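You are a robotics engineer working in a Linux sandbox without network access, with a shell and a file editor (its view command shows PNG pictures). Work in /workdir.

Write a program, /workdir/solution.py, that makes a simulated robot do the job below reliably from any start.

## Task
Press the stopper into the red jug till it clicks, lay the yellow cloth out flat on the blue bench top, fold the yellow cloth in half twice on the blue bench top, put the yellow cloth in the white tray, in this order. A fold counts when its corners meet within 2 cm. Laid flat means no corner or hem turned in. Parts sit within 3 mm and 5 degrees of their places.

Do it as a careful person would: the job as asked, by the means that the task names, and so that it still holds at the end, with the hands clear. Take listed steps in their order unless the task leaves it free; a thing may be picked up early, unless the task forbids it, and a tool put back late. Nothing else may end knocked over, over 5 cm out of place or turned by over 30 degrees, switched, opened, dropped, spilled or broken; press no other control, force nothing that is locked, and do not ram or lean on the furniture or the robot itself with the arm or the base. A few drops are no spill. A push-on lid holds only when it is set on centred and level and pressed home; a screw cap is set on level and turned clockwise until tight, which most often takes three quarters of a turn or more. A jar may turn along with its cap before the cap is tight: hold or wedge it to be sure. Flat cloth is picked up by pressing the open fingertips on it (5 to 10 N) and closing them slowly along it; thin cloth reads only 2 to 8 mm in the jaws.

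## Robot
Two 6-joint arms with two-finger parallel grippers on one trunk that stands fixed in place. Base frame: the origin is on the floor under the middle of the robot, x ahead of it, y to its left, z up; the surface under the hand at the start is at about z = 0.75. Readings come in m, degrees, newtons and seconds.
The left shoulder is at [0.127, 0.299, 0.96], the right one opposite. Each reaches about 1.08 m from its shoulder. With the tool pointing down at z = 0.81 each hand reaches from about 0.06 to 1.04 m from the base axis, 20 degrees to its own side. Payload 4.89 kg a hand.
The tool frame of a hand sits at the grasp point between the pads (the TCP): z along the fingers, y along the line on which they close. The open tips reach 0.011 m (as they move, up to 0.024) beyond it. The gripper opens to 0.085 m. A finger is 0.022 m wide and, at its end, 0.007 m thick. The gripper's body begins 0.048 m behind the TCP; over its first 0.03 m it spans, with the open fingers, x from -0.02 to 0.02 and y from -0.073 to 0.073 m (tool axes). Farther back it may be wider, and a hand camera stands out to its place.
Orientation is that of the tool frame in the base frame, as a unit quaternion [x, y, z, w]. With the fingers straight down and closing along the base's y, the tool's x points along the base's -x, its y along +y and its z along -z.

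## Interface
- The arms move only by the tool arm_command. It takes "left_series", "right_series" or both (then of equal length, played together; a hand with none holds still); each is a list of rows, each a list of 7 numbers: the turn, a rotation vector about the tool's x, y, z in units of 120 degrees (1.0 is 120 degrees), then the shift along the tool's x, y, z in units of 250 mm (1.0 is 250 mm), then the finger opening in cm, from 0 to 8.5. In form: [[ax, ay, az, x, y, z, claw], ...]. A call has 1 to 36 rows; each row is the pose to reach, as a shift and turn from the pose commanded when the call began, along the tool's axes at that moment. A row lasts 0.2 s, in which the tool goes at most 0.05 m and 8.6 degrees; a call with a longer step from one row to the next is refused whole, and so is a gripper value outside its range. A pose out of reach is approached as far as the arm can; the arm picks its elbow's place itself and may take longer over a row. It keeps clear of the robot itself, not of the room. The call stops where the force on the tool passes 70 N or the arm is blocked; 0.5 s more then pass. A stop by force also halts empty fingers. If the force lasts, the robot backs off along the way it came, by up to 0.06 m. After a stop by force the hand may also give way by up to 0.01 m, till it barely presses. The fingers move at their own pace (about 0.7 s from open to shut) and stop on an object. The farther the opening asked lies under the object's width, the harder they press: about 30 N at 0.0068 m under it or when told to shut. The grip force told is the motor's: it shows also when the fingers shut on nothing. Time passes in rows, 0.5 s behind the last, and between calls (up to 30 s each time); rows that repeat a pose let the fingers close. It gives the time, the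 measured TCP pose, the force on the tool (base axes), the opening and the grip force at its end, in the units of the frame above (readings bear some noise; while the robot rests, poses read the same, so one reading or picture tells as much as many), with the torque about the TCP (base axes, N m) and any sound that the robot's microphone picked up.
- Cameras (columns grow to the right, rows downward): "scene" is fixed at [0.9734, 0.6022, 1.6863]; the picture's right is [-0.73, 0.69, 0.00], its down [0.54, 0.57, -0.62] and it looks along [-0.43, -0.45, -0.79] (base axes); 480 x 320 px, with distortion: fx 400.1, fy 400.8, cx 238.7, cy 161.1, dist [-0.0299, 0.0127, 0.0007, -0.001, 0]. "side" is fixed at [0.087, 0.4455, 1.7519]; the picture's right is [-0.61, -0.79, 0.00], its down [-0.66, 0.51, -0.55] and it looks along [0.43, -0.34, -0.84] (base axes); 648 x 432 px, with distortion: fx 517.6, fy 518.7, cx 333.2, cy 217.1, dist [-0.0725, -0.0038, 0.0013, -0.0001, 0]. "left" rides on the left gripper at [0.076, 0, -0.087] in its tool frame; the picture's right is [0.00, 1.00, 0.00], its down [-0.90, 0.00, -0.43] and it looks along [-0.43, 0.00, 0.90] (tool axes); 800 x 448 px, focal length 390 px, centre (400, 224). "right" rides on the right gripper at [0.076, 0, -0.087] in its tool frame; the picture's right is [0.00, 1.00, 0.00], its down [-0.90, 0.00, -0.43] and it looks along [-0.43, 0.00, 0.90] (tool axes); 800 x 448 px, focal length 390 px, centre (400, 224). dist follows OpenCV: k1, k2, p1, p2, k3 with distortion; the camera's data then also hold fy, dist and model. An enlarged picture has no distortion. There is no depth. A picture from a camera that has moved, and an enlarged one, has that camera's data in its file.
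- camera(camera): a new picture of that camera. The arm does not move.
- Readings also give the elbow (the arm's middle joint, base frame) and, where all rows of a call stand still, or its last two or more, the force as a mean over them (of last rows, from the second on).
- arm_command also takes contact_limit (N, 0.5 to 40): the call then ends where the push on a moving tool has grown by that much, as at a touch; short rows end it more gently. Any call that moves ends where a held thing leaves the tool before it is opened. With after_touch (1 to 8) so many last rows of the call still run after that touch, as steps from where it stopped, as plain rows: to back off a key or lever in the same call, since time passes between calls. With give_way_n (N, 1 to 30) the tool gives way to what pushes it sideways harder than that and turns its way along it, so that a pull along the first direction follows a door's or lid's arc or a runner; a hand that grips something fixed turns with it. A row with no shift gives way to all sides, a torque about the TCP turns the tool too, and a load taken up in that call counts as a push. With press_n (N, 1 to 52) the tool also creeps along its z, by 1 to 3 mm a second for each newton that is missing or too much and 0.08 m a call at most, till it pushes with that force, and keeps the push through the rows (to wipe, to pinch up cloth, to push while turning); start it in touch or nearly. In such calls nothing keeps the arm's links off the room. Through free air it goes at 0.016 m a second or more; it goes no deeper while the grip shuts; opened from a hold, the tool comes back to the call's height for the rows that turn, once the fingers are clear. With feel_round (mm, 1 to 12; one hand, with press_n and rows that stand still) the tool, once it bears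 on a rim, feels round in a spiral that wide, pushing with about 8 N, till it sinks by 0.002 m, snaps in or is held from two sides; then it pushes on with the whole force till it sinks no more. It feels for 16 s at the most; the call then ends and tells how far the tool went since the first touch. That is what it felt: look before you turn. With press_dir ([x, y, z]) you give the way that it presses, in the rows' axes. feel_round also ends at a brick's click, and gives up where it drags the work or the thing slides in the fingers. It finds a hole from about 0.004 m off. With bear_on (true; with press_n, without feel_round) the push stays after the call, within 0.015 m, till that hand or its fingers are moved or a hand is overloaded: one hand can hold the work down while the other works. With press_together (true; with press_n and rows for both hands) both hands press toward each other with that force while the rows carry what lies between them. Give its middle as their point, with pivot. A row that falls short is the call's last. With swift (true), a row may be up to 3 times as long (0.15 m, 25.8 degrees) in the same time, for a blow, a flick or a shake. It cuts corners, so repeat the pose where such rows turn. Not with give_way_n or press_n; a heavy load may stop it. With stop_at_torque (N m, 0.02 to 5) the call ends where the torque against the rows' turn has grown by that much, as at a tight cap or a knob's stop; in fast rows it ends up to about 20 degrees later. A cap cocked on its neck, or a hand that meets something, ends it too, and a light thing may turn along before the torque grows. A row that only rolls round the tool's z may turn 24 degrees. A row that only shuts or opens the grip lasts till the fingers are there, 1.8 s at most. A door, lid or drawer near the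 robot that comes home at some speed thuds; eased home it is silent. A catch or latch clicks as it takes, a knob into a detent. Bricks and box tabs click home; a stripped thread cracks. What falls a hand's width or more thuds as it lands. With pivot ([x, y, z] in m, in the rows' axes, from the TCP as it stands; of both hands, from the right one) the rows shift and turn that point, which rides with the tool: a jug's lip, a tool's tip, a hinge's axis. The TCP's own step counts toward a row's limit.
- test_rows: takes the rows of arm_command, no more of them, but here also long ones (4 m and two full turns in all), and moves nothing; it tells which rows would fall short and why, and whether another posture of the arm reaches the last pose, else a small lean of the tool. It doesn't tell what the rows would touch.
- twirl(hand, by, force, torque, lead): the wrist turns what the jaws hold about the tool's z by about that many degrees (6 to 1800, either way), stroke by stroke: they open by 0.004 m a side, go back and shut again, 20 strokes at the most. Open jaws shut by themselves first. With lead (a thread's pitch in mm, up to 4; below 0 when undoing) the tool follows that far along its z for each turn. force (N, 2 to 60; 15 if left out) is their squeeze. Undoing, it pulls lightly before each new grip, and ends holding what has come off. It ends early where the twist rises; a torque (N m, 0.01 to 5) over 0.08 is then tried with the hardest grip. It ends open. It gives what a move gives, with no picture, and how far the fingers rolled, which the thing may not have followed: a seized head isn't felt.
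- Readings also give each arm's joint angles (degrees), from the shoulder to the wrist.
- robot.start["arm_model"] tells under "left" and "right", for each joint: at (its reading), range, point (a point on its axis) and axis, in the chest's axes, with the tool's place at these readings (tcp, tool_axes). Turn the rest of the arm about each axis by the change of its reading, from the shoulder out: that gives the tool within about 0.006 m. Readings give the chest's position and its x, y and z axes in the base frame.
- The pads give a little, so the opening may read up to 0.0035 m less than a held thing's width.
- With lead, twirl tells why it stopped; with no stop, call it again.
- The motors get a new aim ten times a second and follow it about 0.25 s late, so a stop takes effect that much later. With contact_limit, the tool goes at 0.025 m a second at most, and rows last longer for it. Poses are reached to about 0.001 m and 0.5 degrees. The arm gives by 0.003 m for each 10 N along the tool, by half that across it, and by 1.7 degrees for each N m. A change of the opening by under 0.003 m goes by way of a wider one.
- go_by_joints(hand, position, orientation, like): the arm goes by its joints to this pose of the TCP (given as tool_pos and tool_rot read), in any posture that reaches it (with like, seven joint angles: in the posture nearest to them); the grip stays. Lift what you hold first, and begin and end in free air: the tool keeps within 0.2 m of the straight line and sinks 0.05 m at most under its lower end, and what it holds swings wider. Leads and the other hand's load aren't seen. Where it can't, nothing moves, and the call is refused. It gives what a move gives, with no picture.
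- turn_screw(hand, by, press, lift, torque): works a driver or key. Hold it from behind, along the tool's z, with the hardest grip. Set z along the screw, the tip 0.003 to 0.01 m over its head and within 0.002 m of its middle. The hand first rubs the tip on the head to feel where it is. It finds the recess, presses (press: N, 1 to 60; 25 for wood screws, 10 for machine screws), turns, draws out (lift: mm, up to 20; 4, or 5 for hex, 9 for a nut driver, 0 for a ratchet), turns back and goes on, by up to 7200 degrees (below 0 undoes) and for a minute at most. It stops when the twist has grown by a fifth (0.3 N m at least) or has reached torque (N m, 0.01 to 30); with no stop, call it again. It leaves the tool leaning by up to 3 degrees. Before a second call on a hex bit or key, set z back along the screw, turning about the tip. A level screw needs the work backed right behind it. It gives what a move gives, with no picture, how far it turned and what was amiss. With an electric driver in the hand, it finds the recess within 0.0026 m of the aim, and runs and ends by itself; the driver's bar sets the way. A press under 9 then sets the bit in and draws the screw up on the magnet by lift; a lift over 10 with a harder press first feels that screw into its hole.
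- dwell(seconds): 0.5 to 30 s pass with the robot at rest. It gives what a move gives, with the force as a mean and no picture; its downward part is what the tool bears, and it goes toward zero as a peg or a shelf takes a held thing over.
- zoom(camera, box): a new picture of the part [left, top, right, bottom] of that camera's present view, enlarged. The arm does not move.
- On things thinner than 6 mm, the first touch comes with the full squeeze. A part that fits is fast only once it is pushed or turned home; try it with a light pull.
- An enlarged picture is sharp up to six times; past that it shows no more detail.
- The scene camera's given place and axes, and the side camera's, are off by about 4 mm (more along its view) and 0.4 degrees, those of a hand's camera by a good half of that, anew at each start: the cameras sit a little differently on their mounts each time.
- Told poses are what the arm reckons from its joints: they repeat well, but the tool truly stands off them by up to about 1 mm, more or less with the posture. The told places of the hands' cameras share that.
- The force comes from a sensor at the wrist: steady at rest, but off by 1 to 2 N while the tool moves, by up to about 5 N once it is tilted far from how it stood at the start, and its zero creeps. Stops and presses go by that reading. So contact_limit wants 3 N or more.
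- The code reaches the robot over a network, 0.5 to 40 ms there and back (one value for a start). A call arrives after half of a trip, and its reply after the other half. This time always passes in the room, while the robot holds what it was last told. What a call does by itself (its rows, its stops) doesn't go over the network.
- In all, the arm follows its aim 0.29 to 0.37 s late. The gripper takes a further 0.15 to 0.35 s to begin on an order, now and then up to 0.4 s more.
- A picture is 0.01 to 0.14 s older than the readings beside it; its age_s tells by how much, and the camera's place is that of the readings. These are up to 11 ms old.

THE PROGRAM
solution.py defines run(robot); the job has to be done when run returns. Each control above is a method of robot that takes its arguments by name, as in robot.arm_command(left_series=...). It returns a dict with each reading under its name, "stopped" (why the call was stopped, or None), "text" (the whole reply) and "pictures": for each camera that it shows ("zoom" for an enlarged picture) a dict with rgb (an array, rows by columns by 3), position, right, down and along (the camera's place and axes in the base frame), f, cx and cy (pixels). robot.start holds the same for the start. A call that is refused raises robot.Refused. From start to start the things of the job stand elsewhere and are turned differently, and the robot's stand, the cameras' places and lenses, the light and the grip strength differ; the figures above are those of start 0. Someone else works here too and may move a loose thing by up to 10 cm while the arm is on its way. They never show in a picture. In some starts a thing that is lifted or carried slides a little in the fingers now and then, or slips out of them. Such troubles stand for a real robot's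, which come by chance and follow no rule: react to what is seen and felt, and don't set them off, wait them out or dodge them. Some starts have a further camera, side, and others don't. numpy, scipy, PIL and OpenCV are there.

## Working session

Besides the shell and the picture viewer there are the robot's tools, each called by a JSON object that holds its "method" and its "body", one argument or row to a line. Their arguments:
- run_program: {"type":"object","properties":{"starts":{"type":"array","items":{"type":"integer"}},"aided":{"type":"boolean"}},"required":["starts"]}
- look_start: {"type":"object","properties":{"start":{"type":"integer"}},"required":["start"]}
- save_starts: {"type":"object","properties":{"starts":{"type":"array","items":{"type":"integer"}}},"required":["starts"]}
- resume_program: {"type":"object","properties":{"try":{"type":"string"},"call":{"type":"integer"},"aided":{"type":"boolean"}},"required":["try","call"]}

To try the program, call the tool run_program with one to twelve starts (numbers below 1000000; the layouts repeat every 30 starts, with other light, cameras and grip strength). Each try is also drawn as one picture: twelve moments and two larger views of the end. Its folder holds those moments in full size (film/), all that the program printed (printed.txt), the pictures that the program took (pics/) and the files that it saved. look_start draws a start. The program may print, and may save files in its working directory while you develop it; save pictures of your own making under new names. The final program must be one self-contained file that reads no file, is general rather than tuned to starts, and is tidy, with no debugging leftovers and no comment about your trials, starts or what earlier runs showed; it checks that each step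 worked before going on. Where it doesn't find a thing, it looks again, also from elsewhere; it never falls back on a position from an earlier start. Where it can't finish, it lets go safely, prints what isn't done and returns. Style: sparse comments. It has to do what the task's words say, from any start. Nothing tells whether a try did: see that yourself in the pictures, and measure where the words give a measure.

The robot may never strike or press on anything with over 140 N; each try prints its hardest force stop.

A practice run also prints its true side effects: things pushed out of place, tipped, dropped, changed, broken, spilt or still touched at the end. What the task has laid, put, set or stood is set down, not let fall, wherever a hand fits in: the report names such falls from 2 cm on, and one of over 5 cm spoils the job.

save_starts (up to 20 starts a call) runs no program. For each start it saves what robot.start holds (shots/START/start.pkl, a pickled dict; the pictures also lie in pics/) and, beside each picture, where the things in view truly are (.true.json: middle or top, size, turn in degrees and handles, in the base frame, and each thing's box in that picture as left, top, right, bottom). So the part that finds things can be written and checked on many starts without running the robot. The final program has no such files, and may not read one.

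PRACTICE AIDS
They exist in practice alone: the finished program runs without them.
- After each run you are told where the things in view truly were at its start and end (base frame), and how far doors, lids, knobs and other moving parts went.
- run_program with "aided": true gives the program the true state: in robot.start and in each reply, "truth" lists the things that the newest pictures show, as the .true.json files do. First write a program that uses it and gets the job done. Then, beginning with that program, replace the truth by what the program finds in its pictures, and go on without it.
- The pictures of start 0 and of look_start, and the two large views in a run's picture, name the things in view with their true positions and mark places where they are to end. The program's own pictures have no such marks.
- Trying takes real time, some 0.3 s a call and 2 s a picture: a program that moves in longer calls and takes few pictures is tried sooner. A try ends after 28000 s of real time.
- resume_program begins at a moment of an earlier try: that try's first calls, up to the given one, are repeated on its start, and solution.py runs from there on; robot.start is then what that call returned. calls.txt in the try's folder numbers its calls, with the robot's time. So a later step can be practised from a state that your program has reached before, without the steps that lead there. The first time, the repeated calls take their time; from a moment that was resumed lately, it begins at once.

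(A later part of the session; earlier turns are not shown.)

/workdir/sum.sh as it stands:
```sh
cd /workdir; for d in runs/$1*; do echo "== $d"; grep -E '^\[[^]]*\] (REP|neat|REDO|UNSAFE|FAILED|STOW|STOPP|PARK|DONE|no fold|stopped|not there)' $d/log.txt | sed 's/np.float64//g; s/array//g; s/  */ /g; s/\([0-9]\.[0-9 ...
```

```bash
cd /workdir; for s in 90 71 106 69 74; do sh sum.sh 101_start$s | grep -E '==|REP flat|REP seen|neat|REDO|UNSAFE|FAILED|REP gripped|slipped|STOW|DONE' | cut -c1-200; done
```

```text
== runs/101_start90
[187.8 c100] REP flat [323. 330. 327. 324.] [ 1. 4. 1. 12.] 0.99
[208.5 c110] REP gripped [(0.0127, 20.6), (0.0124, 21.2)] {'left': ([0.378 , 0.1593]), 'right': ([ 0.376 , -0.1293])} [ 0.352 0.18 0.771 0.35 -0.141 0.772 0.665 -0.161 0.751 0.658 0.165 0.762]
[270.4 c144] REP gripped [(0.0015, 21.9), (0.0015, 21.5)] {'left': ([0.3765, 0.1593]), 'right': ([ 0.3745, -0.1298])} [ 0.351 0.176 0.779 0.352 -0.144 0.778 0.677 -0.157 0.751 0.67 0.167 0.762]
[289.1 c158] neat? -91:170/1/3 1:342/4/5 91:169/1/1 -179:338/1/3
[289.1 c158] REP seen spread 336 (+1,-169,z17) (+4,+161,z4) (+3,+167,z1) (-6,-160,z12)
[309.5 c165] neat? -90:338/1/4 -2:167/2/0 90:341/1/4 179:170/2/5
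[309.5 c165] REP seen spread 336 (-169,-3,z17) (+160,-1,z4) (+167,+1,z1) (-160,+4,z12)
[329.8 c176] REP gripped [(0.0019, 21.7), (0.0019, 22.0)] {'left': ([0.376 , 0.0798]), 'right': ([ 0.3745, -0.0433])} [0.351 0.103 0.778 0.674 0.101 0.754 0.681 0.099 0.751 0.356 0.101 0.772]
[345.3 c187] neat? 179:171/1/3 -89:172/2/2 1:168/2/3 90:168/1/2
[345.3 c187] REP seen spread 22 (+12,-1,z1) (-10,+1,z1) (-6,+2,z1) (+3,-0,z2)
[345.3 c187] neat? 179:171/1/3 -89:172/2/2 1:168/2/3 90:168/1/2
[345.3 c187] REP seen spread 22 (+12,-1,z1) (-10,+1,z1) (-6,+2,z1) (+3,-0,z2)
[372.8 c200] REP gripped [(0.0136, 21.5)] {'right': ([0.3715, 0.0172])} [0.518 0.104 0.751 0.496 0.102 0.751 0.501 0.101 0.751 0.51 0.103 0.752]
[394.8 c210] neat? -180:169/1/2 -89:172/2/3 1:169/2/4 91:170/1/3
[394.8 c210] REP seen spread 22 (+12,-2,z1) (-10,+1,z1) (-5,+2,z1) (+3,-1,z2)
[420.2 c223] REP gripped [(0.0133, 21.8)] {'right': ([0.372 , 0.0172])} [0.519 0.104 0.751 0.498 0.102 0.751 0.502 0.101 0.751 0.511 0.103 0.752]
[442.4 c233] neat? -180:170/1/4 -89:173/2/3 1:167/2/4 90:170/2/2
[442.4 c233] REP seen spread 22 (+12,-1,z1) (-10,+1,z1) (-5,+2,z1) (+3,-1,z2)
[469.1 c246] REP gripped [(0.0127, 19.7)] {'right': ([0.372 , 0.0167])} [0.52 0.103 0.751 0.498 0.101 0.751 0.503 0.1 0.751 0.511 0.103 0.752]
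[491.1 c256] neat? -179:169/1/2 -89:171/2/2 1:170/2/4 92:170/1/3
[491.1 c256] REP seen spread 22 (+12,-2,z1) (-10,+1,z1) (-5,+2,z1) (+3,-1,z2)
[516.9 c269] REP gripped [(0.0127, 21.8)] {'right': ([0.3713, 0.017 ])} [0.519 0.102 0.751 0.497 0.1 0.751 0.502 0.1 0.751 0.51 0.102 0.752]
[539.3 c279] neat? -180:170/1/2 -89:172/1/3 1:170/2/4 91:170/1/4
[539.3 c279] REP seen spread 22 (+12,-2,z1) (-10,+1,z1) (-5,+2,z1) (+3,-1,z2)
[564.9 c292] REP gripped [(0.0127, 21.9)] {'right': ([0.372 , 0.0172])} [0.519 0.104 0.751 0.497 0.102 0.751 0.502 0.101 0.751 0.51 0.104 0.752]
[587.0 c302] neat? -179:169/1/2 -89:172/2/2 1:170/1/4 92:171/1/4
[587.0 c302] REP seen spread 22 (+12,-1,z1) (-10,+1,z1) (-5,+2,z1) (+3,-1,z2)
[613.3 c315] REP gripped [(0.0127, 20.2)] {'right': ([0.371, 0.017])} [0.518 0.104 0.751 0.496 0.102 0.751 0.501 0.101 0.751 0.509 0.104 0.752]
[639.2 c327] REDO
[792.9 c392] REP flat [331. 326. 326. 327.] [ 1. 5. 1. 15.] 1.0
[813.4 c403] REP gripped [(0.0015, 21.7), (0.0015, 21.8)] {'left': ([0.378 , 0.1638]), 'right': ([ 0.378 , -0.1268])} [ 0.684 -0.149 0.751 0.684 0.182 0.755 0.361 0.18 0.771 0.358 -0.142 0.774]
[833.5 c418] neat? -90:170/2/2 0:340/3/6 90:167/1/4 180:339/1/3
[833.5 c418] REP seen spread 334 (-0,+167,z1) (-0,-163,z1) (+1,-166,z1) (-0,+162,z3)
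[853.6 c425] neat? -178:168/1/2 -89:339/1/3 1:167/1/5 91:340/1/3
[853.6 c425] REP seen spread 335 (-168,+4,z1) (+164,-4,z1) (+167,-3,z1) (-163,+3,z4)
[873.9 c436] REP gripped [(0.0025, 22.1), (0.0025, 21.4)] {'left': ([0.377 , 0.0792]), 'right': ([ 0.376 , -0.0432])} [ 0.361 -0.057 0.768 0.656 -0.06 0.751 0.659 -0.06 0.751 0.34 -0.06 0.79 ]
[889.3 c447] neat? 179:171/1/1 -88:186/1/5 1:168/2/5 91:179/2/5
[889.3 c447] REP seen spread 35 (+8,-6,z21) (-15,+3,z1) (-12,+3,z2) (+20,+0,z3)
[889.3 c447] REDO
[1035.2 c510] REP flat [330. 328. 316. 318.] [9. 1. 4. 1.] 0.98
[1055.7 c520] REP gripped [(0.0015, 22.1), (0.0115, 22.5)] {'left': ([0.3777, 0.1613]), 'right': ([ 0.3777, -0.1243])} [ 0.674 -0.153 0.76 0.35 -0.143 0.776 0.354 0.177 0.777 0.664 0.164 0.75 ]
[1099.2 c544] REP gripped [(0.0015, 21.9), (0.0121, 18.1)] {'left': ([0.3767, 0.1594]), 'right': ([ 0.3767, -0.1264])} [ 0.671 -0.156 0.76 0.353 -0.146 0.768 0.354 0.177 0.776 0.664 0.161 0.75 ]
[1142.9 c568] REP gripped [(0.0015, 21.6), (0.0124, 22.0)] {'left': ([0.3767, 0.1599]), 'right': ([ 0.3767, -0.1279])} [ 0.674 -0.154 0.76 0.348 -0.146 0.776 0.353 0.174 0.777 0.663 0.162 0.75 ]
[1188.8 c593] REP gripped [(0.0015, 21.7), (0.0121, 18.4)] {'left': ([0.377 , 0.1615]), 'right': ([ 0.377, -0.127])} [ 0.673 -0.154 0.76 0.348 -0.144 0.776 0.354 0.177 0.777 0.664 0.162 0.75 ]
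[1232.9 c617] REP gripped [(0.0015, 21.9), (0.0115, 18.3)] {'left': ([0.377 , 0.1608]), 'right': ([ 0.377 , -0.1278])} [ 0.675 -0.154 0.76 0.35 -0.145 0.775 0.354 0.177 0.776 0.665 0.162 0.75 ]
[1277.0 c641] REP gripped [(0.0015, 21.4), (0.0124, 20.8)] {'left': ([0.377 , 0.1603]), 'right': ([ 0.377 , -0.1283])} [ 0.673 -0.155 0.76 0.35 -0.146 0.773 0.353 0.177 0.777 0.663 0.161 0.75 ]
[1302.5 c655] REDO
[1319.0 c664] REP flat [329. 330. 318. 318.] [9. 1. 1. 1.] 0.98
[1337.7 c674] REP gripped [(0.0015, 21.8), (0.0121, 19.0)] {'left': ([0.378 , 0.1638]), 'right': ([ 0.378 , -0.1258])} [ 0.676 -0.152 0.76 0.351 -0.144 0.774 0.356 0.18 0.776 0.666 0.165 0.751]
[1381.2 c698] REP gripped [(0.0015, 21.6), (0.0121, 18.3)] {'left': ([0.377 , 0.1603]), 'right': ([ 0.377 , -0.1293])} [ 0.672 -0.157 0.76 0.349 -0.146 0.776 0.354 0.175 0.778 0.664 0.16 0.751]
[1425.2 c722] REP gripped [(0.0015, 22.5), (0.0121, 21.8)] {'left': ([0.377 , 0.1619]), 'right': ([ 0.377 , -0.1279])} [ 0.672 -0.156 0.76 0.349 -0.144 0.775 0.354 0.177 0.777 0.665 0.16 0.75 ]
[1469.2 c746] REP gripped [(0.0015, 22.0), (0.0121, 17.8)] {'left': ([0.377 , 0.1625]), 'right': ([ 0.377 , -0.1275])} [ 0.673 -0.154 0.76 0.349 -0.144 0.776 0.354 0.178 0.777 0.664 0.162 0.751]
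[1513.9 c770] REP gripped [(0.0015, 22.0), (0.0112, 21.4)] {'left': ([0.377 , 0.1625]), 'right': ([ 0.377, -0.127])} [ 0.673 -0.154 0.76 0.349 -0.143 0.776 0.353 0.178 0.776 0.664 0.163 0.751]
[1559.7 c795] REP gripped [(0.0015, 21.8), (0.0121, 18.6)] {'left': ([0.377 , 0.1615]), 'right': ([ 0.377, -0.128])} [ 0.675 -0.153 0.76 0.35 -0.145 0.775 0.353 0.176 0.777 0.664 0.163 0.751]
[1585.2 c809] REDO
[1585.2 c809] FAILED the folds kept coming out badly
[1619.9 c836] DONE
== runs/101_start71
[272.8 c147] REP flat [324. 329. 335. 333.] [1. 4. 1. 1.] 0.99
[311.5 c164] REP gripped [(0.0016, 26.8), (0.0016, 26.3)] {'left': ([0.3775, 0.1452]), 'right': ([ 0.372 , -0.1352])} [ 0.355 -0.159 0.771 0.676 -0.164 0.754 0.685 0.167 0.751 0.359 0.168 0.773]
[332.3 c179] neat? -91:167/4/4 -0:336/1/5 89:168/1/2 180:336/1/3
[332.3 c179] REP seen spread 333 (-1,+167,z1) (-4,+164,z1) (+3,-166,z1) (+0,-164,z14)
[352.4 c186] neat? 179:165/1/4 -90:339/1/3 0:167/5/1 90:336/1/4
[352.4 c186] REP seen spread 334 (+167,-1,z1) (+164,+1,z1) (-167,-1,z1) (-164,+2,z14)
[372.2 c197] REP gripped [(0.0023, 20.6), (0.0023, 26.5)] {'left': ([0.372 , 0.0638]), 'right': ([ 0.376 , -0.0582])} [0.665 0.086 0.751 0.662 0.084 0.751 0.362 0.079 0.763 0.344 0.082 0.782]
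[387.6 c208] neat? -176:169/1/3 -86:180/2/2 8:168/7/9 94:169/2/4
[387.6 c208] REP seen spread 25 (-8,-3,z2) (-10,+0,z1) (+7,+4,z19) (+13,-2,z1)
[387.6 c208] neat? -176:169/1/3 -86:180/2/2 8:168/7/9 94:169/2/4
[387.6 c208] REP seen spread 25 (-8,-3,z2) (-10,+0,z1) (+7,+4,z19) (+13,-2,z1)
[414.9 c221] REP gripped [(0.0032, 27.0)] {'right': ([0.373 , 0.0025])} [0.498 0.085 0.752 0.496 0.083 0.751 0.515 0.079 0.768 0.52 0.084 0.751]
[435.1 c230] neat? -177:172/1/5 -90:187/3/2 1:172/2/7 90:190/3/3
[435.1 c230] REP seen spread 40 (-14,+0,z6) (-20,-2,z5) (+12,+1,z21) (+20,+1,z5)
[435.1 c230] REDO
[635.6 c311] REP flat [326. 334. 330. 327.] [ 2. 1. 1. 14.] 0.98
[656.4 c322] REP gripped [(0.0016, 27.0), (0.0016, 27.5)] {'left': ([0.3745, 0.1437]), 'right': ([ 0.3772, -0.1392])} [ 0.681 -0.173 0.752 0.356 -0.157 0.776 0.358 0.168 0.77 0.679 0.155 0.764]
[676.2 c337] neat? -177:336/14/3 -87:160/3/18 1:338/3/1 94:171/2/1
[676.2 c337] REP seen spread 338 (+8,+167,z3) (+4,+163,z8) (-8,-169,z15) (-5,-160,z8)
[676.2 c337] REDO
[800.6 c389] REP flat [329. 335. 330. 328.] [1. 1. 1. 1.] 0.98
[820.0 c399] REP gripped [(0.0016, 22.9), (0.0016, 27.3)] {'left': ([0.3772, 0.1412]), 'right': ([ 0.3745, -0.1402])} [ 0.357 -0.165 0.771 0.682 -0.165 0.751 0.676 0.166 0.751 0.363 0.153 0.768]
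[840.2 c414] neat? -93:165/2/1 -0:339/4/1 89:165/1/8 180:334/1/5
[840.2 c414] REP seen spread 333 (+4,+165,z6) (+3,+163,z1) (-0,-168,z1) (-6,-159,z13)
[860.0 c421] neat? -178:164/1/2 -86:339/2/2 3:165/2/10 94:337/1/3
[860.0 c421] REP seen spread 333 (-164,+16,z5) (-162,+15,z1) (+168,-12,z1) (+158,-18,z13)
[878.0 c431] REP gripped [(0.004, 16.3), (0.012, 16.5)] {'left': ([0.3762, 0.0658]), 'right': ([ 0.3762, -0.0562])} [ 0.344 -0.078 0.778 0.347 -0.073 0.775 0.665 -0.059 0.751 0.654 -0.053 0.763]
[899.8 c441] neat? 178:166/3/4 -84:316/3/6 3:165/2/8 96:300/1/4
[899.8 c441] REP seen spread 312 (-152,+21,z-30) (-150,+21,z-32) (+156,-17,z1) (+146,-24,z13)
[899.8 c441] REDO
[1012.9 c490] REP flat [334. 326. 320. 321.] [ 1. 1. 7. 10.] 0.98
[1033.8 c501] REP gripped [(0.0016, 27.6), (0.0016, 27.0)] {'left': ([0.3725, 0.1435]), 'right': ([ 0.375 , -0.1355])} [ 0.679 -0.163 0.751 0.353 -0.156 0.777 0.35 0.165 0.778 0.664 0.157 0.76 ]
[1053.6 c516] neat? -178:334/2/5 -88:167/2/4 2:337/2/2 92:167/2/1
[1053.6 c516] REP seen spread 332 (+7,+161,z1) (+8,+162,z5) (-1,-170,z11) (-15,-154,z8)
[1073.6 c523] neat? -90:341/1/3 3:168/4/2 90:332/2/4 180:165/1/3
[1073.6 c523] REP seen spread 332 (-162,+4,z1) (-162,+4,z5) (+170,+4,z11) (+155,-12,z8)
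[1091.7 c533] REP gripped [(0.0096, 22.0), (0.0023, 16.3)] {'left': ([0.3757, 0.0655]), 'right': ([ 0.3742, -0.0565])} [ 0.352 -0.065 0.774 0.345 -0.079 0.783 0.659 -0.085 0.761 0.646 -0.07 0.758]
[1113.4 c543] neat? 177:169/4/4 -84:319/2/2 7:165/4/1 96:288/4/6
[1113.4 c543] REP seen spread 316 (-149,+17,z-32) (-154,+22,z-22) (+158,-13,z12) (+143,-26,z8)
[1113.4 c543] REDO
[1113.4 c543] FAILED the folds kept coming out badly
[1150.8 c571] DONE
== runs/101_start106
[455.4 c205] REP flat [334. 322. 328. 329.] [1. 2. 1. 1.] 0.99
[474.4 c215] REP gripped [(0.0024, 16.4), (0.002, 21.6)] {'left': ([0.3775, 0.1447]), 'right': ([ 0.3775, -0.1382])} [ 0.655 0.19 0.751 0.354 0.147 0.778 0.368 -0.158 0.762 0.669 -0.137 0.751]
[495.8 c231] neat? -91:148/7/2 -1:338/1/5 90:147/3/4 179:335/1/1
[495.8 c231] REP seen spread 342 (+15,-172,z1) (-7,-151,z30) (-19,+168,z6) (+10,+154,z1)
[495.8 c231] REDO
[618.8 c288] REP flat [326. 319. 320. 325.] [ 7. 2. 4. 10.] 0.96
[638.8 c299] REP gripped [(0.0016, 33.5), (0.0016, 33.8)] {'left': ([0.3777, 0.1399]), 'right': ([ 0.372 , -0.1439])} [ 0.359 0.161 0.774 0.682 0.15 0.751 0.673 -0.175 0.759 0.351 -0.158 0.774]
[658.7 c314] neat? -90:163/2/5 -1:336/2/2 89:167/2/7 179:338/2/1
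[658.7 c314] REP seen spread 329 (+1,-165,z2) (+2,-163,z1) (+1,+163,z1) (-5,+164,z2)
[678.9 c321] neat? -90:341/2/5 1:162/5/4 89:333/1/3 178:169/2/6
[678.9 c321] REP seen spread 329 (-165,-2,z1) (-162,-4,z1) (+163,+0,z1) (+164,+5,z3)
[697.6 c331] REP gripped [(0.0024, 18.0), (0.0064, 18.5)] {'left': ([0.3732, 0.0638]), 'right': ([ 0.3768, -0.0582])} [0.333 0.077 0.79 0.356 0.078 0.77 0.651 0.102 0.751 0.651 0.097 0.753]
[714.0 c342] neat? -172:167/1/2 -86:156/3/1 5:178/5/3 98:163/10/13
[714.0 c342] REP seen spread 40 (+14,+7,z31) (+0,+7,z12) (-8,-9,z1) (-8,-5,z1)
[714.0 c342] REDO
[943.9 c438] REP flat [322. 313. 332. 334.] [ 1. 20. 4. 1.] 0.98
[962.2 c448] REP gripped [(0.002, 33.5), (0.0016, 18.9)] {'left': ([0.3775, 0.142 ]), 'right': ([ 0.377 , -0.1425])} [ 0.372 0.165 0.759 0.353 -0.158 0.778 0.674 -0.165 0.755 0.671 0.165 0.751]
[983.2 c464] neat? -89:166/2/4 -1:336/5/5 92:162/2/12 178:334/4/4
[983.2 c464] REP seen spread 332 (-6,-166,z23) (+6,+165,z1) (+3,+165,z2) (-2,-165,z1)
[1003.2 c471] neat? -91:338/6/6 2:167/3/12 89:333/1/1 -179:166/3/4
[1003.2 c471] REP seen spread 334 (+166,-6,z23) (-166,+5,z1) (-167,+3,z2) (+165,-3,z1)
[1023.3 c482] REP gripped [(0.0024, 33.9), (0.0024, 34.0)] {'left': ([0.374 , 0.0618]), 'right': ([ 0.3705, -0.0602])} [ 0.651 -0.057 0.773 0.336 -0.068 0.788 0.36 -0.071 0.764 0.653 -0.061 0.751]
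[1038.5 c493] neat? -176:173/2/7 -91:178/2/2 -3:173/3/5 90:199/12/15
[1038.5 c493] REP seen spread 51 (-19,+1,z1) (+24,+6,z14) (+17,+7,z20) (-22,-12,z0)
[1038.5 c493] REDO
[1408.6 c647] REP flat [325. 321. 316. 310.] [ 9. 1. 4. 22.] 0.98
[1429.1 c658] REP gripped [(0.0016, 20.3), (0.002, 34.2)] {'left': ([0.3765, 0.1458]), 'right': ([ 0.3775, -0.1373])} [ 0.674 0.168 0.759 0.662 -0.155 0.751 0.366 -0.149 0.766 0.353 0.165 0.777]
[1450.2 c674] neat? 180:338/1/4 -91:168/1/4 1:337/4/2 89:164/1/4
[1450.2 c674] REP seen spread 327 (+2,-163,z1) (-2,+160,z1) (-6,+163,z27) (+7,-159,z2)
[1470.3 c681] neat? -179:166/2/4 -89:335/1/10 1:165/2/6 91:336/1/3
[1470.3 c681] REP seen spread 328 (+164,-1,z1) (-160,+2,z1) (-163,-3,z27) (+160,+3,z2)
[1490.0 c692] REP gripped [(0.012, 29.0), (0.0024, 34.1)] {'left': ([0.372, 0.062]), 'right': ([ 0.3715, -0.06 ])} [ 0.657 -0.08 0.751 0.364 -0.063 0.762 0.338 -0.074 0.789 0.652 -0.085 0.752]
[1511.6 c702] neat? -178:167/4/10 -82:317/3/1 6:164/2/3 97:305/1/4
[1511.6 c702] REP seen spread 319 (+153,-19,z1) (-140,+10,z-25) (-162,+24,z-24) (+148,-15,z2)
[1511.6 c702] REDO
[1511.6 c702] FAILED the folds kept coming out badly
[1543.2 c726] DONE
== runs/101_start69
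[715.9 c332] REP flat [328. 331. 319. 323.] [ 1. 13. 1. 1.] 0.98
[735.9 c343] REP gripped [(0.0017, 15.6), (0.0017, 23.6)] {'left': ([0.325, 0.145]), 'right': ([ 0.327, -0.136])} [ 0.627 0.18 0.751 0.628 -0.146 0.763 0.305 -0.158 0.776 0.302 0.162 0.776]
[755.6 c358] neat? -92:166/2/3 -1:339/5/1 89:169/1/4 180:336/1/3
[755.6 c358] REP seen spread 335 (+1,-168,z1) (+0,+161,z5) (+1,+167,z8) (-2,-161,z13)
[775.5 c365] neat? -90:334/1/3 -3:167/2/2 90:341/3/2 179:164/1/2
[775.5 c365] REP seen spread 336 (-168,-3,z1) (+162,+1,z6) (+168,+0,z9) (-161,+1,z13)
[793.5 c375] REP gripped [(0.0025, 17.5), (0.0101, 19.1)] {'left': ([0.326, 0.066]), 'right': ([ 0.3235, -0.056 ])} [0.315 0.08 0.764 0.61 0.092 0.758 0.615 0.093 0.761 0.297 0.085 0.784]
[815.1 c385] neat? 177:166/4/1 -89:312/1/13 -2:166/2/1 91:309/1/2
[815.1 c385] REP seen spread 319 (-139,+4,z-34) (+148,-4,z8) (+153,-6,z11) (-163,+5,z-28)
[815.1 c385] REDO
[1076.0 c496] REP flat [316. 313. 326. 328.] [ 1. 12. 6. 1.] 0.98
[1094.0 c506] REP gripped [(0.0017, 15.6), (0.0017, 23.8)] {'left': ([0.327 , 0.1455]), 'right': ([ 0.327 , -0.1385])} [ 0.307 -0.16 0.774 0.313 0.151 0.769 0.628 0.171 0.756 0.627 -0.158 0.751]
[1112.9 c520] neat? -92:168/1/1 -0:339/3/2 89:168/1/7 180:336/2/5
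[1112.9 c520] REP seen spread 329 (+3,+160,z14) (-4,-156,z3) (+1,-166,z5) (+1,+162,z1)
[1133.0 c527] neat? -90:334/2/4 -4:165/3/1 89:341/2/2 178:166/3/7
[1133.0 c527] REP seen spread 330 (+158,-1,z15) (-155,+3,z3) (-166,-3,z4) (+163,+2,z1)
[1152.5 c538] REP gripped [(0.002, 24.3), (0.0132, 16.6)] {'left': ([0.3215, 0.065 ]), 'right': ([ 0.323, -0.057])} [0.619 0.095 0.765 0.309 0.073 0.766 0.302 0.085 0.772 0.624 0.092 0.751]
[1174.2 c548] neat? -174:167/9/13 -88:309/3/3 -1:163/2/1 91:327/1/2
[1174.2 c548] REP seen spread 310 (+150,-9,z15) (-153,+14,z-21) (-153,+0,z-31) (+155,-6,z1)
[1174.2 c548] REDO
[2359.7 c1049] REP flat [314. 319. 332. 331.] [ 1. 13. 1. 1.] 1.0
[2380.0 c1060] REP gripped [(0.0017, 23.8), (0.0017, 24.5)] {'left': ([0.327 , 0.1468]), 'right': ([ 0.327 , -0.1348])} [ 0.629 -0.162 0.751 0.314 -0.148 0.767 0.305 0.169 0.775 0.629 0.169 0.751]
[2398.5 c1074] neat? -91:169/2/3 -1:338/2/8 88:167/1/1 179:340/1/4
[2398.5 c1074] REP seen spread 330 (+1,+167,z1) (-14,+158,z2) (+9,-163,z12) (+4,-161,z1)
[2418.5 c1081] neat? -90:337/2/4 -3:165/4/1 89:340/1/11 178:168/1/3
[2418.5 c1081] REP seen spread 329 (+166,-2,z1) (+158,+13,z2) (-162,-8,z12) (-161,-4,z1)
[2436.6 c1091] REP gripped [(0.0112, 20.9), (0.002, 23.4)] {'left': ([0.3235, 0.0658]), 'right': ([ 0.326 , -0.0563])} [0.622 0.091 0.751 0.613 0.077 0.752 0.298 0.087 0.785 0.311 0.078 0.76 ]
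[2458.4 c1101] neat? -175:168/6/2 -89:308/2/4 -1:164/3/0 90:325/2/8
[2458.4 c1101] REP seen spread 324 (+157,-7,z1) (+148,+8,z2) (-166,-4,z-22) (-139,+2,z-30)
[2458.4 c1101] REDO
[2611.6 c1166] REP flat [313. 325. 326. 328.] [ 1. 14. 1. 1.] 0.97
[2632.9 c1176] REP gripped [(0.0017, 23.6), (0.0092, 23.3)] {'left': ([0.327 , 0.1447]), 'right': ([ 0.327 , -0.1357])} [ 0.301 -0.152 0.782 0.312 0.155 0.768 0.63 0.168 0.751 0.627 -0.158 0.751]
[2674.1 c1197] REP gripped [(0.0017, 23.6), (0.002, 24.5)] {'left': ([0.326 , 0.1449]), 'right': ([ 0.326 , -0.1344])} [ 0.302 -0.154 0.777 0.3 0.161 0.78 0.626 0.169 0.751 0.615 -0.161 0.751]
[2692.5 c1211] neat? -89:156/4/8 -3:325/4/1 86:161/3/6 178:338/4/3
[2692.5 c1211] REP seen spread 325 (-4,+159,z17) (+9,-151,z1) (+2,-166,z1) (-7,+159,z1)
[2712.8 c1218] neat? -180:167/2/6 -89:337/3/5 2:164/5/7 91:332/1/5
[2712.8 c1218] REP seen spread 332 (+163,-5,z14) (-154,-1,z1) (-169,+6,z1) (+160,-1,z1)
[2730.7 c1228] REP gripped [(0.0025, 15.4), (0.002, 18.6)] {'left': ([0.3225, 0.066 ]), 'right': ([ 0.3245, -0.056 ])} [0.621 0.098 0.759 0.301 0.086 0.775 0.3 0.081 0.776 0.618 0.093 0.751]
[2745.8 c1239] neat? -173:171/2/7 -83:172/1/3 8:170/2/0 97:168/1/3
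[2745.8 c1239] REP seen spread 17 (+4,-2,z2) (-1,-2,z17) (-0,+0,z17) (-2,+3,z1)
[2745.8 c1239] neat? -173:171/2/7 -83:172/1/3 8:170/2/0 97:168/1/3
[2745.8 c1239] REP seen spread 17 (+4,-2,z2) (-1,-2,z17) (-0,+0,z17) (-2,+3,z1)
[2774.5 c1252] REP gripped [(0.0031, 23.5)] {'right': ([0.3195, 0.0043])} [0.466 0.084 0.752 0.461 0.086 0.765 0.463 0.084 0.766 0.46 0.081 0.751]
[2794.5 c1261] neat? -91:169/1/1 -0:171/2/4 89:170/2/2 -180:169/2/4
[2794.5 c1261] REP seen spread 15 (+2,-2,z5) (+1,+1,z17) (+1,-0,z19) (-5,+1,z5)
[2794.5 c1261] STOWED
[2865.1 c1317] DONE
== runs/101_start74
[188.2 c93] REP flat [334. 329. 323. 333.] [1. 1. 9. 1.] 0.98
[206.6 c103] REP gripped [(0.0019, 25.8), (0.0026, 25.8)] {'left': ([0.424 , 0.1403]), 'right': ([ 0.424 , -0.1453])} [ 0.707 -0.169 0.751 0.703 0.166 0.751 0.424 0.165 0.754 0.406 -0.152 0.771]
[226.8 c119] neat? -92:151/3/2 -2:340/1/3 89:151/2/1 178:336/1/3
[226.8 c119] REP seen spread 341 (+9,+172,z1) (+19,-160,z1) (-14,-168,z8) (-14,+158,z22)
[226.8 c119] REDO
[423.7 c207] REP flat [333. 332. 328. 323.] [1. 1. 1. 1.] 0.99
[442.0 c217] REP gripped [(0.0016, 17.5), (0.0019, 18.4)] {'left': ([0.424 , 0.1407]), 'right': ([ 0.424 , -0.1487])} [ 0.721 0.152 0.751 0.708 -0.18 0.751 0.405 -0.159 0.772 0.399 0.151 0.779]
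[461.3 c232] neat? -91:168/1/3 0:336/2/6 88:166/3/4 180:340/1/4
[461.3 c232] REP seen spread 330 (+1,-165,z1) (-2,+164,z1) (-1,+163,z1) (+4,-162,z4)
[481.4 c239] neat? 178:164/2/4 -89:339/1/4 -1:165/2/3 91:337/2/6
[481.4 c239] REP seen spread 331 (-166,+2,z1) (+165,-0,z1) (+164,-1,z1) (-163,-1,z5)
[498.8 c249] REP gripped [(0.0019, 25.8), (0.0019, 25.3)] {'left': ([0.424 , 0.0612]), 'right': ([ 0.4225, -0.0607])} [0.404 0.081 0.773 0.728 0.087 0.751 0.726 0.088 0.751 0.405 0.084 0.773]
[514.1 c260] neat? -179:169/1/2 -89:163/2/2 -1:168/2/2 91:170/2/6
[514.1 c260] REP seen spread 11 (+5,+0,z6) (-4,+1,z1) (-5,+0,z1) (+5,-2,z1)
[514.1 c260] neat? -179:169/1/2 -89:163/2/2 -1:168/2/2 91:170/2/6
[514.1 c260] REP seen spread 11 (+5,+0,z6) (-4,+1,z1) (-5,+0,z1) (+5,-2,z1)
[540.9 c273] REP gripped [(0.0032, 26.0)] {'right': ([ 0.4205, -0.0032])} [0.56 0.076 0.756 0.553 0.076 0.751 0.552 0.076 0.751 0.561 0.078 0.752]
[560.4 c282] neat? -179:172/1/5 -91:167/1/1 -1:170/3/3 89:174/1/7
[560.4 c282] REP seen spread 37 (+3,-9,z8) (-8,+25,z5) (+2,-7,z5) (+3,-10,z5)
[560.4 c282] STOWED
[584.8 c301] DONE
```

```bash
cd /workdir; cat src/fold.py
```

```text
HALF = SIDE / 2
OVERHANG = 0.028
DEPTH = 0.022
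# Ways to close on a jutting end: the lower tip's place, the share of the opening left, and the rows to get there.
# On hems the jaws narrow as they rise, so that a curled corner cannot flip over; a bulky spine is lifted first.
ON_HEMS = ((-0.005, -0.012, 0.4, 5), (-0.005, 0, 0.17, 3), (-0.004, 0.008, 0, 3))
ON_SPINE = ((-0.005, 0, 1, 3), (0, 0.016, 1, 2), (0, 0.016, 0, 6))
V = dict(pics=())  # dbg


def border(cam, xy, way, tone, z=BENCH_Z + 0.002):
    """How far along the way from this point the tone falls off; None if it does not within 25 mm."""
    m = Map(cam, xy, 0.045, 0.0005, z)
    run = np.arange(-0.03, 0.0301, 0.0005)
    band = xy + run[:, None, None] * way + np.linspace(-0.014, 0.014, 15)[:, None] * turned(way, 90)
    values = np.median(ndimage.map_coordinates(tone(m), np.moveaxis(m.cell(band), -1, 0), order=1), 1)
    high, low = np.median(values[:10]), np.median(values[-10:])
    return run[(values > (high + low) / 2).sum() - 1] if high - low > 25 else None


def warmth(m):
    return m.rgb[..., 0] - m.rgb[..., 2]


def blue_tone(m):
    return 100 * np.clip(m.blue, 0, 1)


def inset(corners):
    """Places for the two hands just inside these corners."""
    step = min(0.022, (corners["left"][1] - corners["right"][1]) / 2 - 0.061)
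    return {h: corners[h] - [0, s * step] for h, s in SIGN.items()}


class Folding(Spreading):
    """Folds the cloth by sliding one side out over the bench's front edge, where the fingers can take all its layers flat."""

    def __init__(self, robot):
        super().__init__(robot)
        self.skew = self.held = 0.0

    def square_up(self, shape, side):
        """Turns the cloth on the bench till this side faces the robot."""
        turn = wrap(180 - bearing(side.out))
        depth = np.ptp(shape.quad() @ side.out)
        goal = np.array([self.edge + 0.035 + depth / 2, self.site[1]])
        line, radius = 90 + 0.61 * turn, min(max(depth, side.length) / 2 - 0.02, 0.1)
        if not self.slide([(shape.quad().mean(0), line - turn), (goal, line)], radius, 3.0):
            raise Unsafe("the cloth could not be turned")
        self.cloth = goal

    def faces_robot(self, side):
        return side.out[0] < -0.98 and side.middle[0] > self.edge + 0.008

    def corner_seen(self, hand, xy, end, z, back):
        """The picture, and the corner as the end and the side next to it tell; None if they are not near xy."""
        cam, side = self.look(hand).centre_on_fingers(), SIGN[hand] * heading(90)
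        save(f"hover{self.ncall:03d}{hand}", cam)
        offsets = [border(cam, xy - 0.025 * side, end, warmth, z), border(cam, xy - back * end, side, warmth)]
        self.log("REP corner", hand, xy, offsets, corners(self).ravel())
        return cam, None if None in offsets else xy + offsets[0] * end + offsets[1] * side

    def jut_out(self, shape, side):
        """Slides this side out over the front edge. Where its corners then lie (None if they are not seen there) and the far ones."""
        middle = side.middle - 0.075 * side.out
        goal = np.array([self.edge - OVERHANG + 0.075, max(self.tray_side + 0.187, 0)])
        line = bearing(turned(side.out, -90))
        if not self.slide([(middle, line), (goal, 90)], max(side.length / 2 - 0.022, 0.062)):
            raise Unsafe("the cloth could not be slid to the edge")
        quad = goal + turned(shape.quad() - middle, 90 - line)
        self.cloth = quad.mean(0)
        near, far = (dict(zip(HANDS, sorted(pair, key=lambda c: -c[1]))) for pair in np.split(quad[quad[:, 0].argsort()], 2))
        self.travel({h: (at(xy + [0.012, 0], TOUCH_Z + 0.07), -90 * SIGN[h], WIDE) for h, xy in inset(near).items()})
        edges, seen = [], {}
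        for h, s in SIGN.items():
            cam, seen[h] = self.corner_seen(h, near[h], -AHEAD, BENCH_Z - 0.003, 0.045)
            edges.append(border(cam, np.array([self.edge, near[h][1] + 0.04 * s]), -AHEAD, blue_tone, BENCH_Z))
        self.log("REP edges", self.edge, edges)
        if None not in edges:
            self.edge -= np.mean(edges)
        if any(c is None or not 0.006 < self.edge - c[0] < 0.04 for c in seen.values()):
            return None, far
        # A drooping end looks shorter than it is.
        return {h: np.array([min(c[0], near[h][0] + 0.005), c[1]]) for h, c in seen.items()}, far

    def fingertips(self, points, ahead, z, lean, jaws=0.0, **options):
        """A leg that puts the rear fingertip of each hand this far ahead of its point and above the bench."""
        leg, across = options, np.insert(heading(lean), 1, 0) * jaws / 200
        for h, xy in points.items():
            tip = down(-90 * SIGN[h], lean).apply([0, 0, touch_z(jaws) - BENCH_Z])
            leg[h] = (at(xy + ahead * AHEAD, BENCH_Z + z) + across - tip, (-90 * SIGN[h], lean), jaws)
        return leg

    def take_end(self, ends, closing):
        """Lifts the jutting end on the lower fingers and closes on it. Where the tips hold it; None unless it is thicker than the last one held."""
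        grips = {h: np.array([min(x + DEPTH, self.edge), y]) for h, (x, y) in ends.items()}

        def tips(*pose, **options):
            return self.fingertips(grips, *pose, **options)

        for lean, jaws in ((45, 7.0), (40, 7.7), (36, 8.4)):
            under = tips(-0.03, -0.032, lean, jaws)
            text = self.call("test_rows", **{h + "_series": self.rows(h, [under[h]]) for h in grips})["text"]
            self.log("REP lean", lean, text[:100].replace("\n", " "))
            if "fall short" not in text:
                break
        shut = [tips(ahead, z, lean, share * jaws, rows=rows, ease=True) for ahead, z, share, rows in closing]
        self.go(tips(-0.03, 0.04, lean, jaws), under, tips(-0.005, -0.032, lean, jaws, step=0.015), *shut, {"rows": 2})
        weak = [h for h in grips if self.now[h + "_gripper_force"] < 15]
        self.log("REP weak", weak, [(self.gap(h), self.now[h + "_gripper_force"]) for h in grips])
        if weak:
            self.go({h: (None, None, 0.55) for h in weak}, {"rows": 2, **{h: (None, None, 0.0) for h in weak}})
        self.log("REP gripped", [(self.gap(h), self.now[h + "_gripper_force"]) for h in grips], grips, corners(self).ravel())
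        pics(self, "grip")
        if all(self.held + 0.00015 < self.gap(h) < 0.008 for h in grips):
            return grips
        self.go(tips(0, 0.016, lean, JAWS, rows=4), tips(-0.04, 0.016, lean, JAWS, step=0.015), tips(-0.04, 0.08, 0, JAWS))
        return None

    def fold(self, shape, side):
        """Lays this side onto the opposite one; False if it could not be taken or slipped away."""
        near, far = self.jut_out(shape, side)
        grips = near and self.take_end(inset(near), ON_HEMS)
        if not grips:
            return False

        def arc(part, z, lean, **options):
            left, right = (far[h] + (grips[h] - near[h]) * [-1, 1] for h in HANDS)
            left, right = (grips[h] + (p - grips[h]) * part for h, p in zip(HANDS, (left, right)))
            half = unit(left - right) * width / 2
            return self.fingertips({h: (left + right) / 2 + s * half for h, s in SIGN.items()}, 0, z, lean, **options)

        def far_corners():
            found = {h: self.corner_seen(h, far[h], AHEAD, BENCH_Z + 0.002, 0.025)[1] for h in HANDS}
            return {h: far[h] if xy is None else xy for h, xy in found.items()}

        width = norm(grips["left"] - grips["right"])
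        if self.go(arc(0.12, 0.05, 30), arc(0.35, 0.105, 15), arc(0.52, 0.125, 0, rest=2), step=0.025)["stopped"]:
            self.log("REP slipped", self.now["stopped"])
            self.carry(arc(0, 0.02, 15), step=0.025)
            self.release(HANDS)
            return False
        hung(self, "top %s" % [self.gap(h) for h in HANDS])
        self.held = min((self.gap(h) for h in HANDS if self.now[h + "_gripper_force"] > 20), default=self.held)
        top, slack = {h: (self.pos(h), -90 * s, 6.0) for h, s in SIGN.items()}, self.tension()
        far = far_corners()
        # A long hem has to be taut, or its middle flops back when it is let go.
        while HALF < width < side.length - 0.018 and self.tension() < slack + 1.2:
            width += 0.003
            self.go(arc(0.52, 0.125, 0, rest=1))
            self.log("REP taut", round(width, 4), round(side.length, 4), round(self.tension() - slack, 2))
        self.carry(arc(0.76, 0.088, -10), arc(0.94, 0.035, -10), arc(1, 0.013, -10, step=0.012, rest=1), step=0.022)
        pics(self, "laid")
        self.log("REP laid", corners(self).ravel(), self.force("left"), self.force("right"))
        self.go({h: (None, None, JAWS) for h in HANDS})
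        pics(self, "open")
        self.log("REP opened", corners(self).ravel())
        sweep = [{h: (self.pos(h) + way, (-90 * s, lean)) for h, s in SIGN.items()} for way, lean in (([0.035, 0, 0], -3), ([0.04, 0, 0.05], 3))]
        self.go(*sweep, dict(top, rest=1, step=0.04), step=0.012)
        self.skew = sum(xy[1] - far[h][1] for h, xy in far_corners().items())
        self.log("REP skew", self.skew)
        self.cloth = np.mean(list(far.values()), 0) - HALF / 2 * AHEAD
        return True

    def is_neat(self, shape, length, slack):
        """Whether the cloth is a clean rectangle of the right size: layers that lie askew make it larger or ragged."""
        sides = sorted(shape.sides(), key=lambda s: s.length)
        excess = np.array([s.length for s in sides]) - [HALF, HALF, length, length]
        self.log("neat?", *(f"{bearing(s.out):.0f}:{s.length * 1000:.0f}/{s.ragged * 1000:.0f}/{s.missing * 1000:.0f}" for s in shape.sides()))
        report(self, "seen", -AHEAD)
        self.log("stray", shape.stray() * 1e6)
        return (shape.whole and np.abs(excess).max() < 0.018 + slack and shape.stray() < 6e-5 + 0.1 * max(slack, 0)
                and all(s.ragged < 0.011 + slack and s.missing < 0.015 + slack for s in sides))

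    def at_edge(self, work, shape, way, is_sound):
        """Turns the side that lies this way to the robot and does the work on it; the new outline, or None if the cloth gets out of shape."""
        for _ in range(6):
            if not is_sound(shape):
                return None
            side, way = max(shape.sides(), key=lambda s: s.out @ way), -AHEAD
            if not self.faces_robot(side):
                self.square_up(shape, side)
            elif work(shape, side):
                return self.see_cloth()
            else:
                shape = self.see_cloth()
                self.square_up(shape, max(shape.sides(), key=lambda s: s.out @ way))
            shape = self.see_cloth()
        return None

    def fold_twice(self, shape, slack):
        """The outline of the folded cloth, or None if a fold came out badly."""
        sides_true(self, "flat")
        sides, self.held = shape.sides(), 0.0008
        # The hem that stays on the bench is not stretched, so the straightest one is left there.
        k = max((k for k in range(4) if sides[k].out[0] < 0.2), key=lambda k: min(sides[k - 2].length, SIDE - 0.005) - 0.004 * sides[k].out[0])
        shape = self.at_edge(self.fold, shape, sides[k].out, lambda s: min(side.length for side in s.sides()) > SIDE - 0.03)
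        # Folding the end where the lower layer stands out lets the upper layer's crease nest inside the lower one's.
        return shape and self.at_edge(self.fold, shape, heading(-90 if self.skew > 0 else 90), lambda s: self.is_neat(s, SIDE, slack))


class Stowing(Folding):
    """Carries the folded cloth by its spine and draws it over the tray's far rim, so that all layers trail the same way."""

    def check_tray(self):
        for _ in range(3):
            p = self.within_reach("right", at(self.tray[0] + [-0.14, 0.02], 1.22), 0)
            self.travel({"right": (p, (0, 0, 0), WIDE), "left": self.aside("left")})
            found = find_tray(self.look("right"), self.bench)
            self.log("tray", found, self.tray)
            if found is not None and found[3] and np.ptp(found[1]) < 0.012:
                self.tray = found
                return
            if found is not None:
                self.tray = (found[0], *self.tray[1:])

    def lay_in_tray(self, shape, side):
        """False if the spine could not be taken."""
        self.check_tray()
        near, _ = self.jut_out(shape, side)
        if not near:
            return False
        self.travel({"left": self.aside("left")})
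        grip = self.take_end({"right": (near["left"] + near["right"]) / 2}, ON_SPINE)
        if not grip:
            return False
        tray = {"right": self.tray[0]}
        if self.go(*(self.fingertips(grip, *pose) for pose in ((0.03, 0.07, 30), (0.08, 0.14, 20), (0.12, 0.205, 20))), step=0.025)["stopped"]:
            raise Unsafe("the cloth slipped from the fingers")
        self.carry(self.fingertips(tray, 0.15, 0.205, 20, rest=2), step=0.03)
        path = ((0.14, 0.165, 20), (0.08, 0.135, 20), (0.02, 0.095, 20), (-0.04, 0.052, 15), (-0.066, 0.018, 10))
        self.carry(*(self.fingertips(tray, *pose) for pose in path), step=0.018, near="tray")
        self.log("REP in tray", self.gap("right"), self.force("right"), corners(self).ravel())
        pics(self, "in")
        self.release(["right"], 4.0, "tray")
        self.cloth = self.tray[0]
        return True

    def stow(self, shape, slack):
        """True once the cloth is seen to lie folded inside the tray."""
        shape = self.at_edge(self.lay_in_tray, shape, -AHEAD, lambda s: self.is_neat(s, HALF, slack))
        self.check_tray()
        middle, half, turn = self.tray[:3]
        return shape and self.is_neat(shape, HALF, slack - 0.004) and (np.abs(turned(shape.points - middle, -turn)) < half).all()


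class Job(Stowing):
    def __init__(self, robot):
        super().__init__(robot)
        self.undone = ["the stopper is not pressed home", "the cloth is not laid flat",
                       "the cloth is not folded twice", "the cloth is not in the tray"]

    def do_cloth(self, rounds=6):
        """Begins again from the flat cloth whenever a fold comes out badly."""
        steps = self.undone
        for attempt in range(rounds):
            self.choose_site()
            slack = 0.002 * max(attempt - 2, 0) ** 2
            try:
                self.undone = steps
                shape = self.lay_flat()
                self.undone = steps[1:]
                shape = self.fold_twice(shape, slack)
                if shape and self.is_neat(shape, HALF, slack):
                    self.undone = steps[2:]
                    if self.stow(shape, slack):
                        self.undone = []
                        return
            except self.setbacks:
                self.log("UNSAFE", __import__("traceback").format_exc()[-300:], self.why)
                self.let_go()
            self.hints, self.trailing = [], None
            self.log("REDO")
        raise Failed("the folds kept coming out badly")

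    def do_all(self):
        self.overview()
        self.stopper_jug()
        self.undone = self.undone[1:]
        self.log("STOPPERED")
        self.park_jug()
        self.do_cloth()
        self.log("STOWED")

    def clear_hands(self):
        self.let_go()
        if self.bench is not None:
            self.travel({h: self.aside(h) for h in HANDS})

    def attempt(self, work):
        try:
            work()
            return True
        except (Failed, *self.setbacks) as error:
            self.log("FAILED", error)
            print(f"Stopped: {error}")
            return False


def run(robot):
    job = Job(robot)
    if not job.attempt(job.do_all):
        job.attempt(job.let_go)
    if not job.attempt(job.return_jug):
        job.undone.append("the jug is not back in its place")
    job.attempt(job.clear_hands)
    job.log("DONE")
    print("Not done: " + "; ".join(job.undone) if job.undone else "Done.")
```

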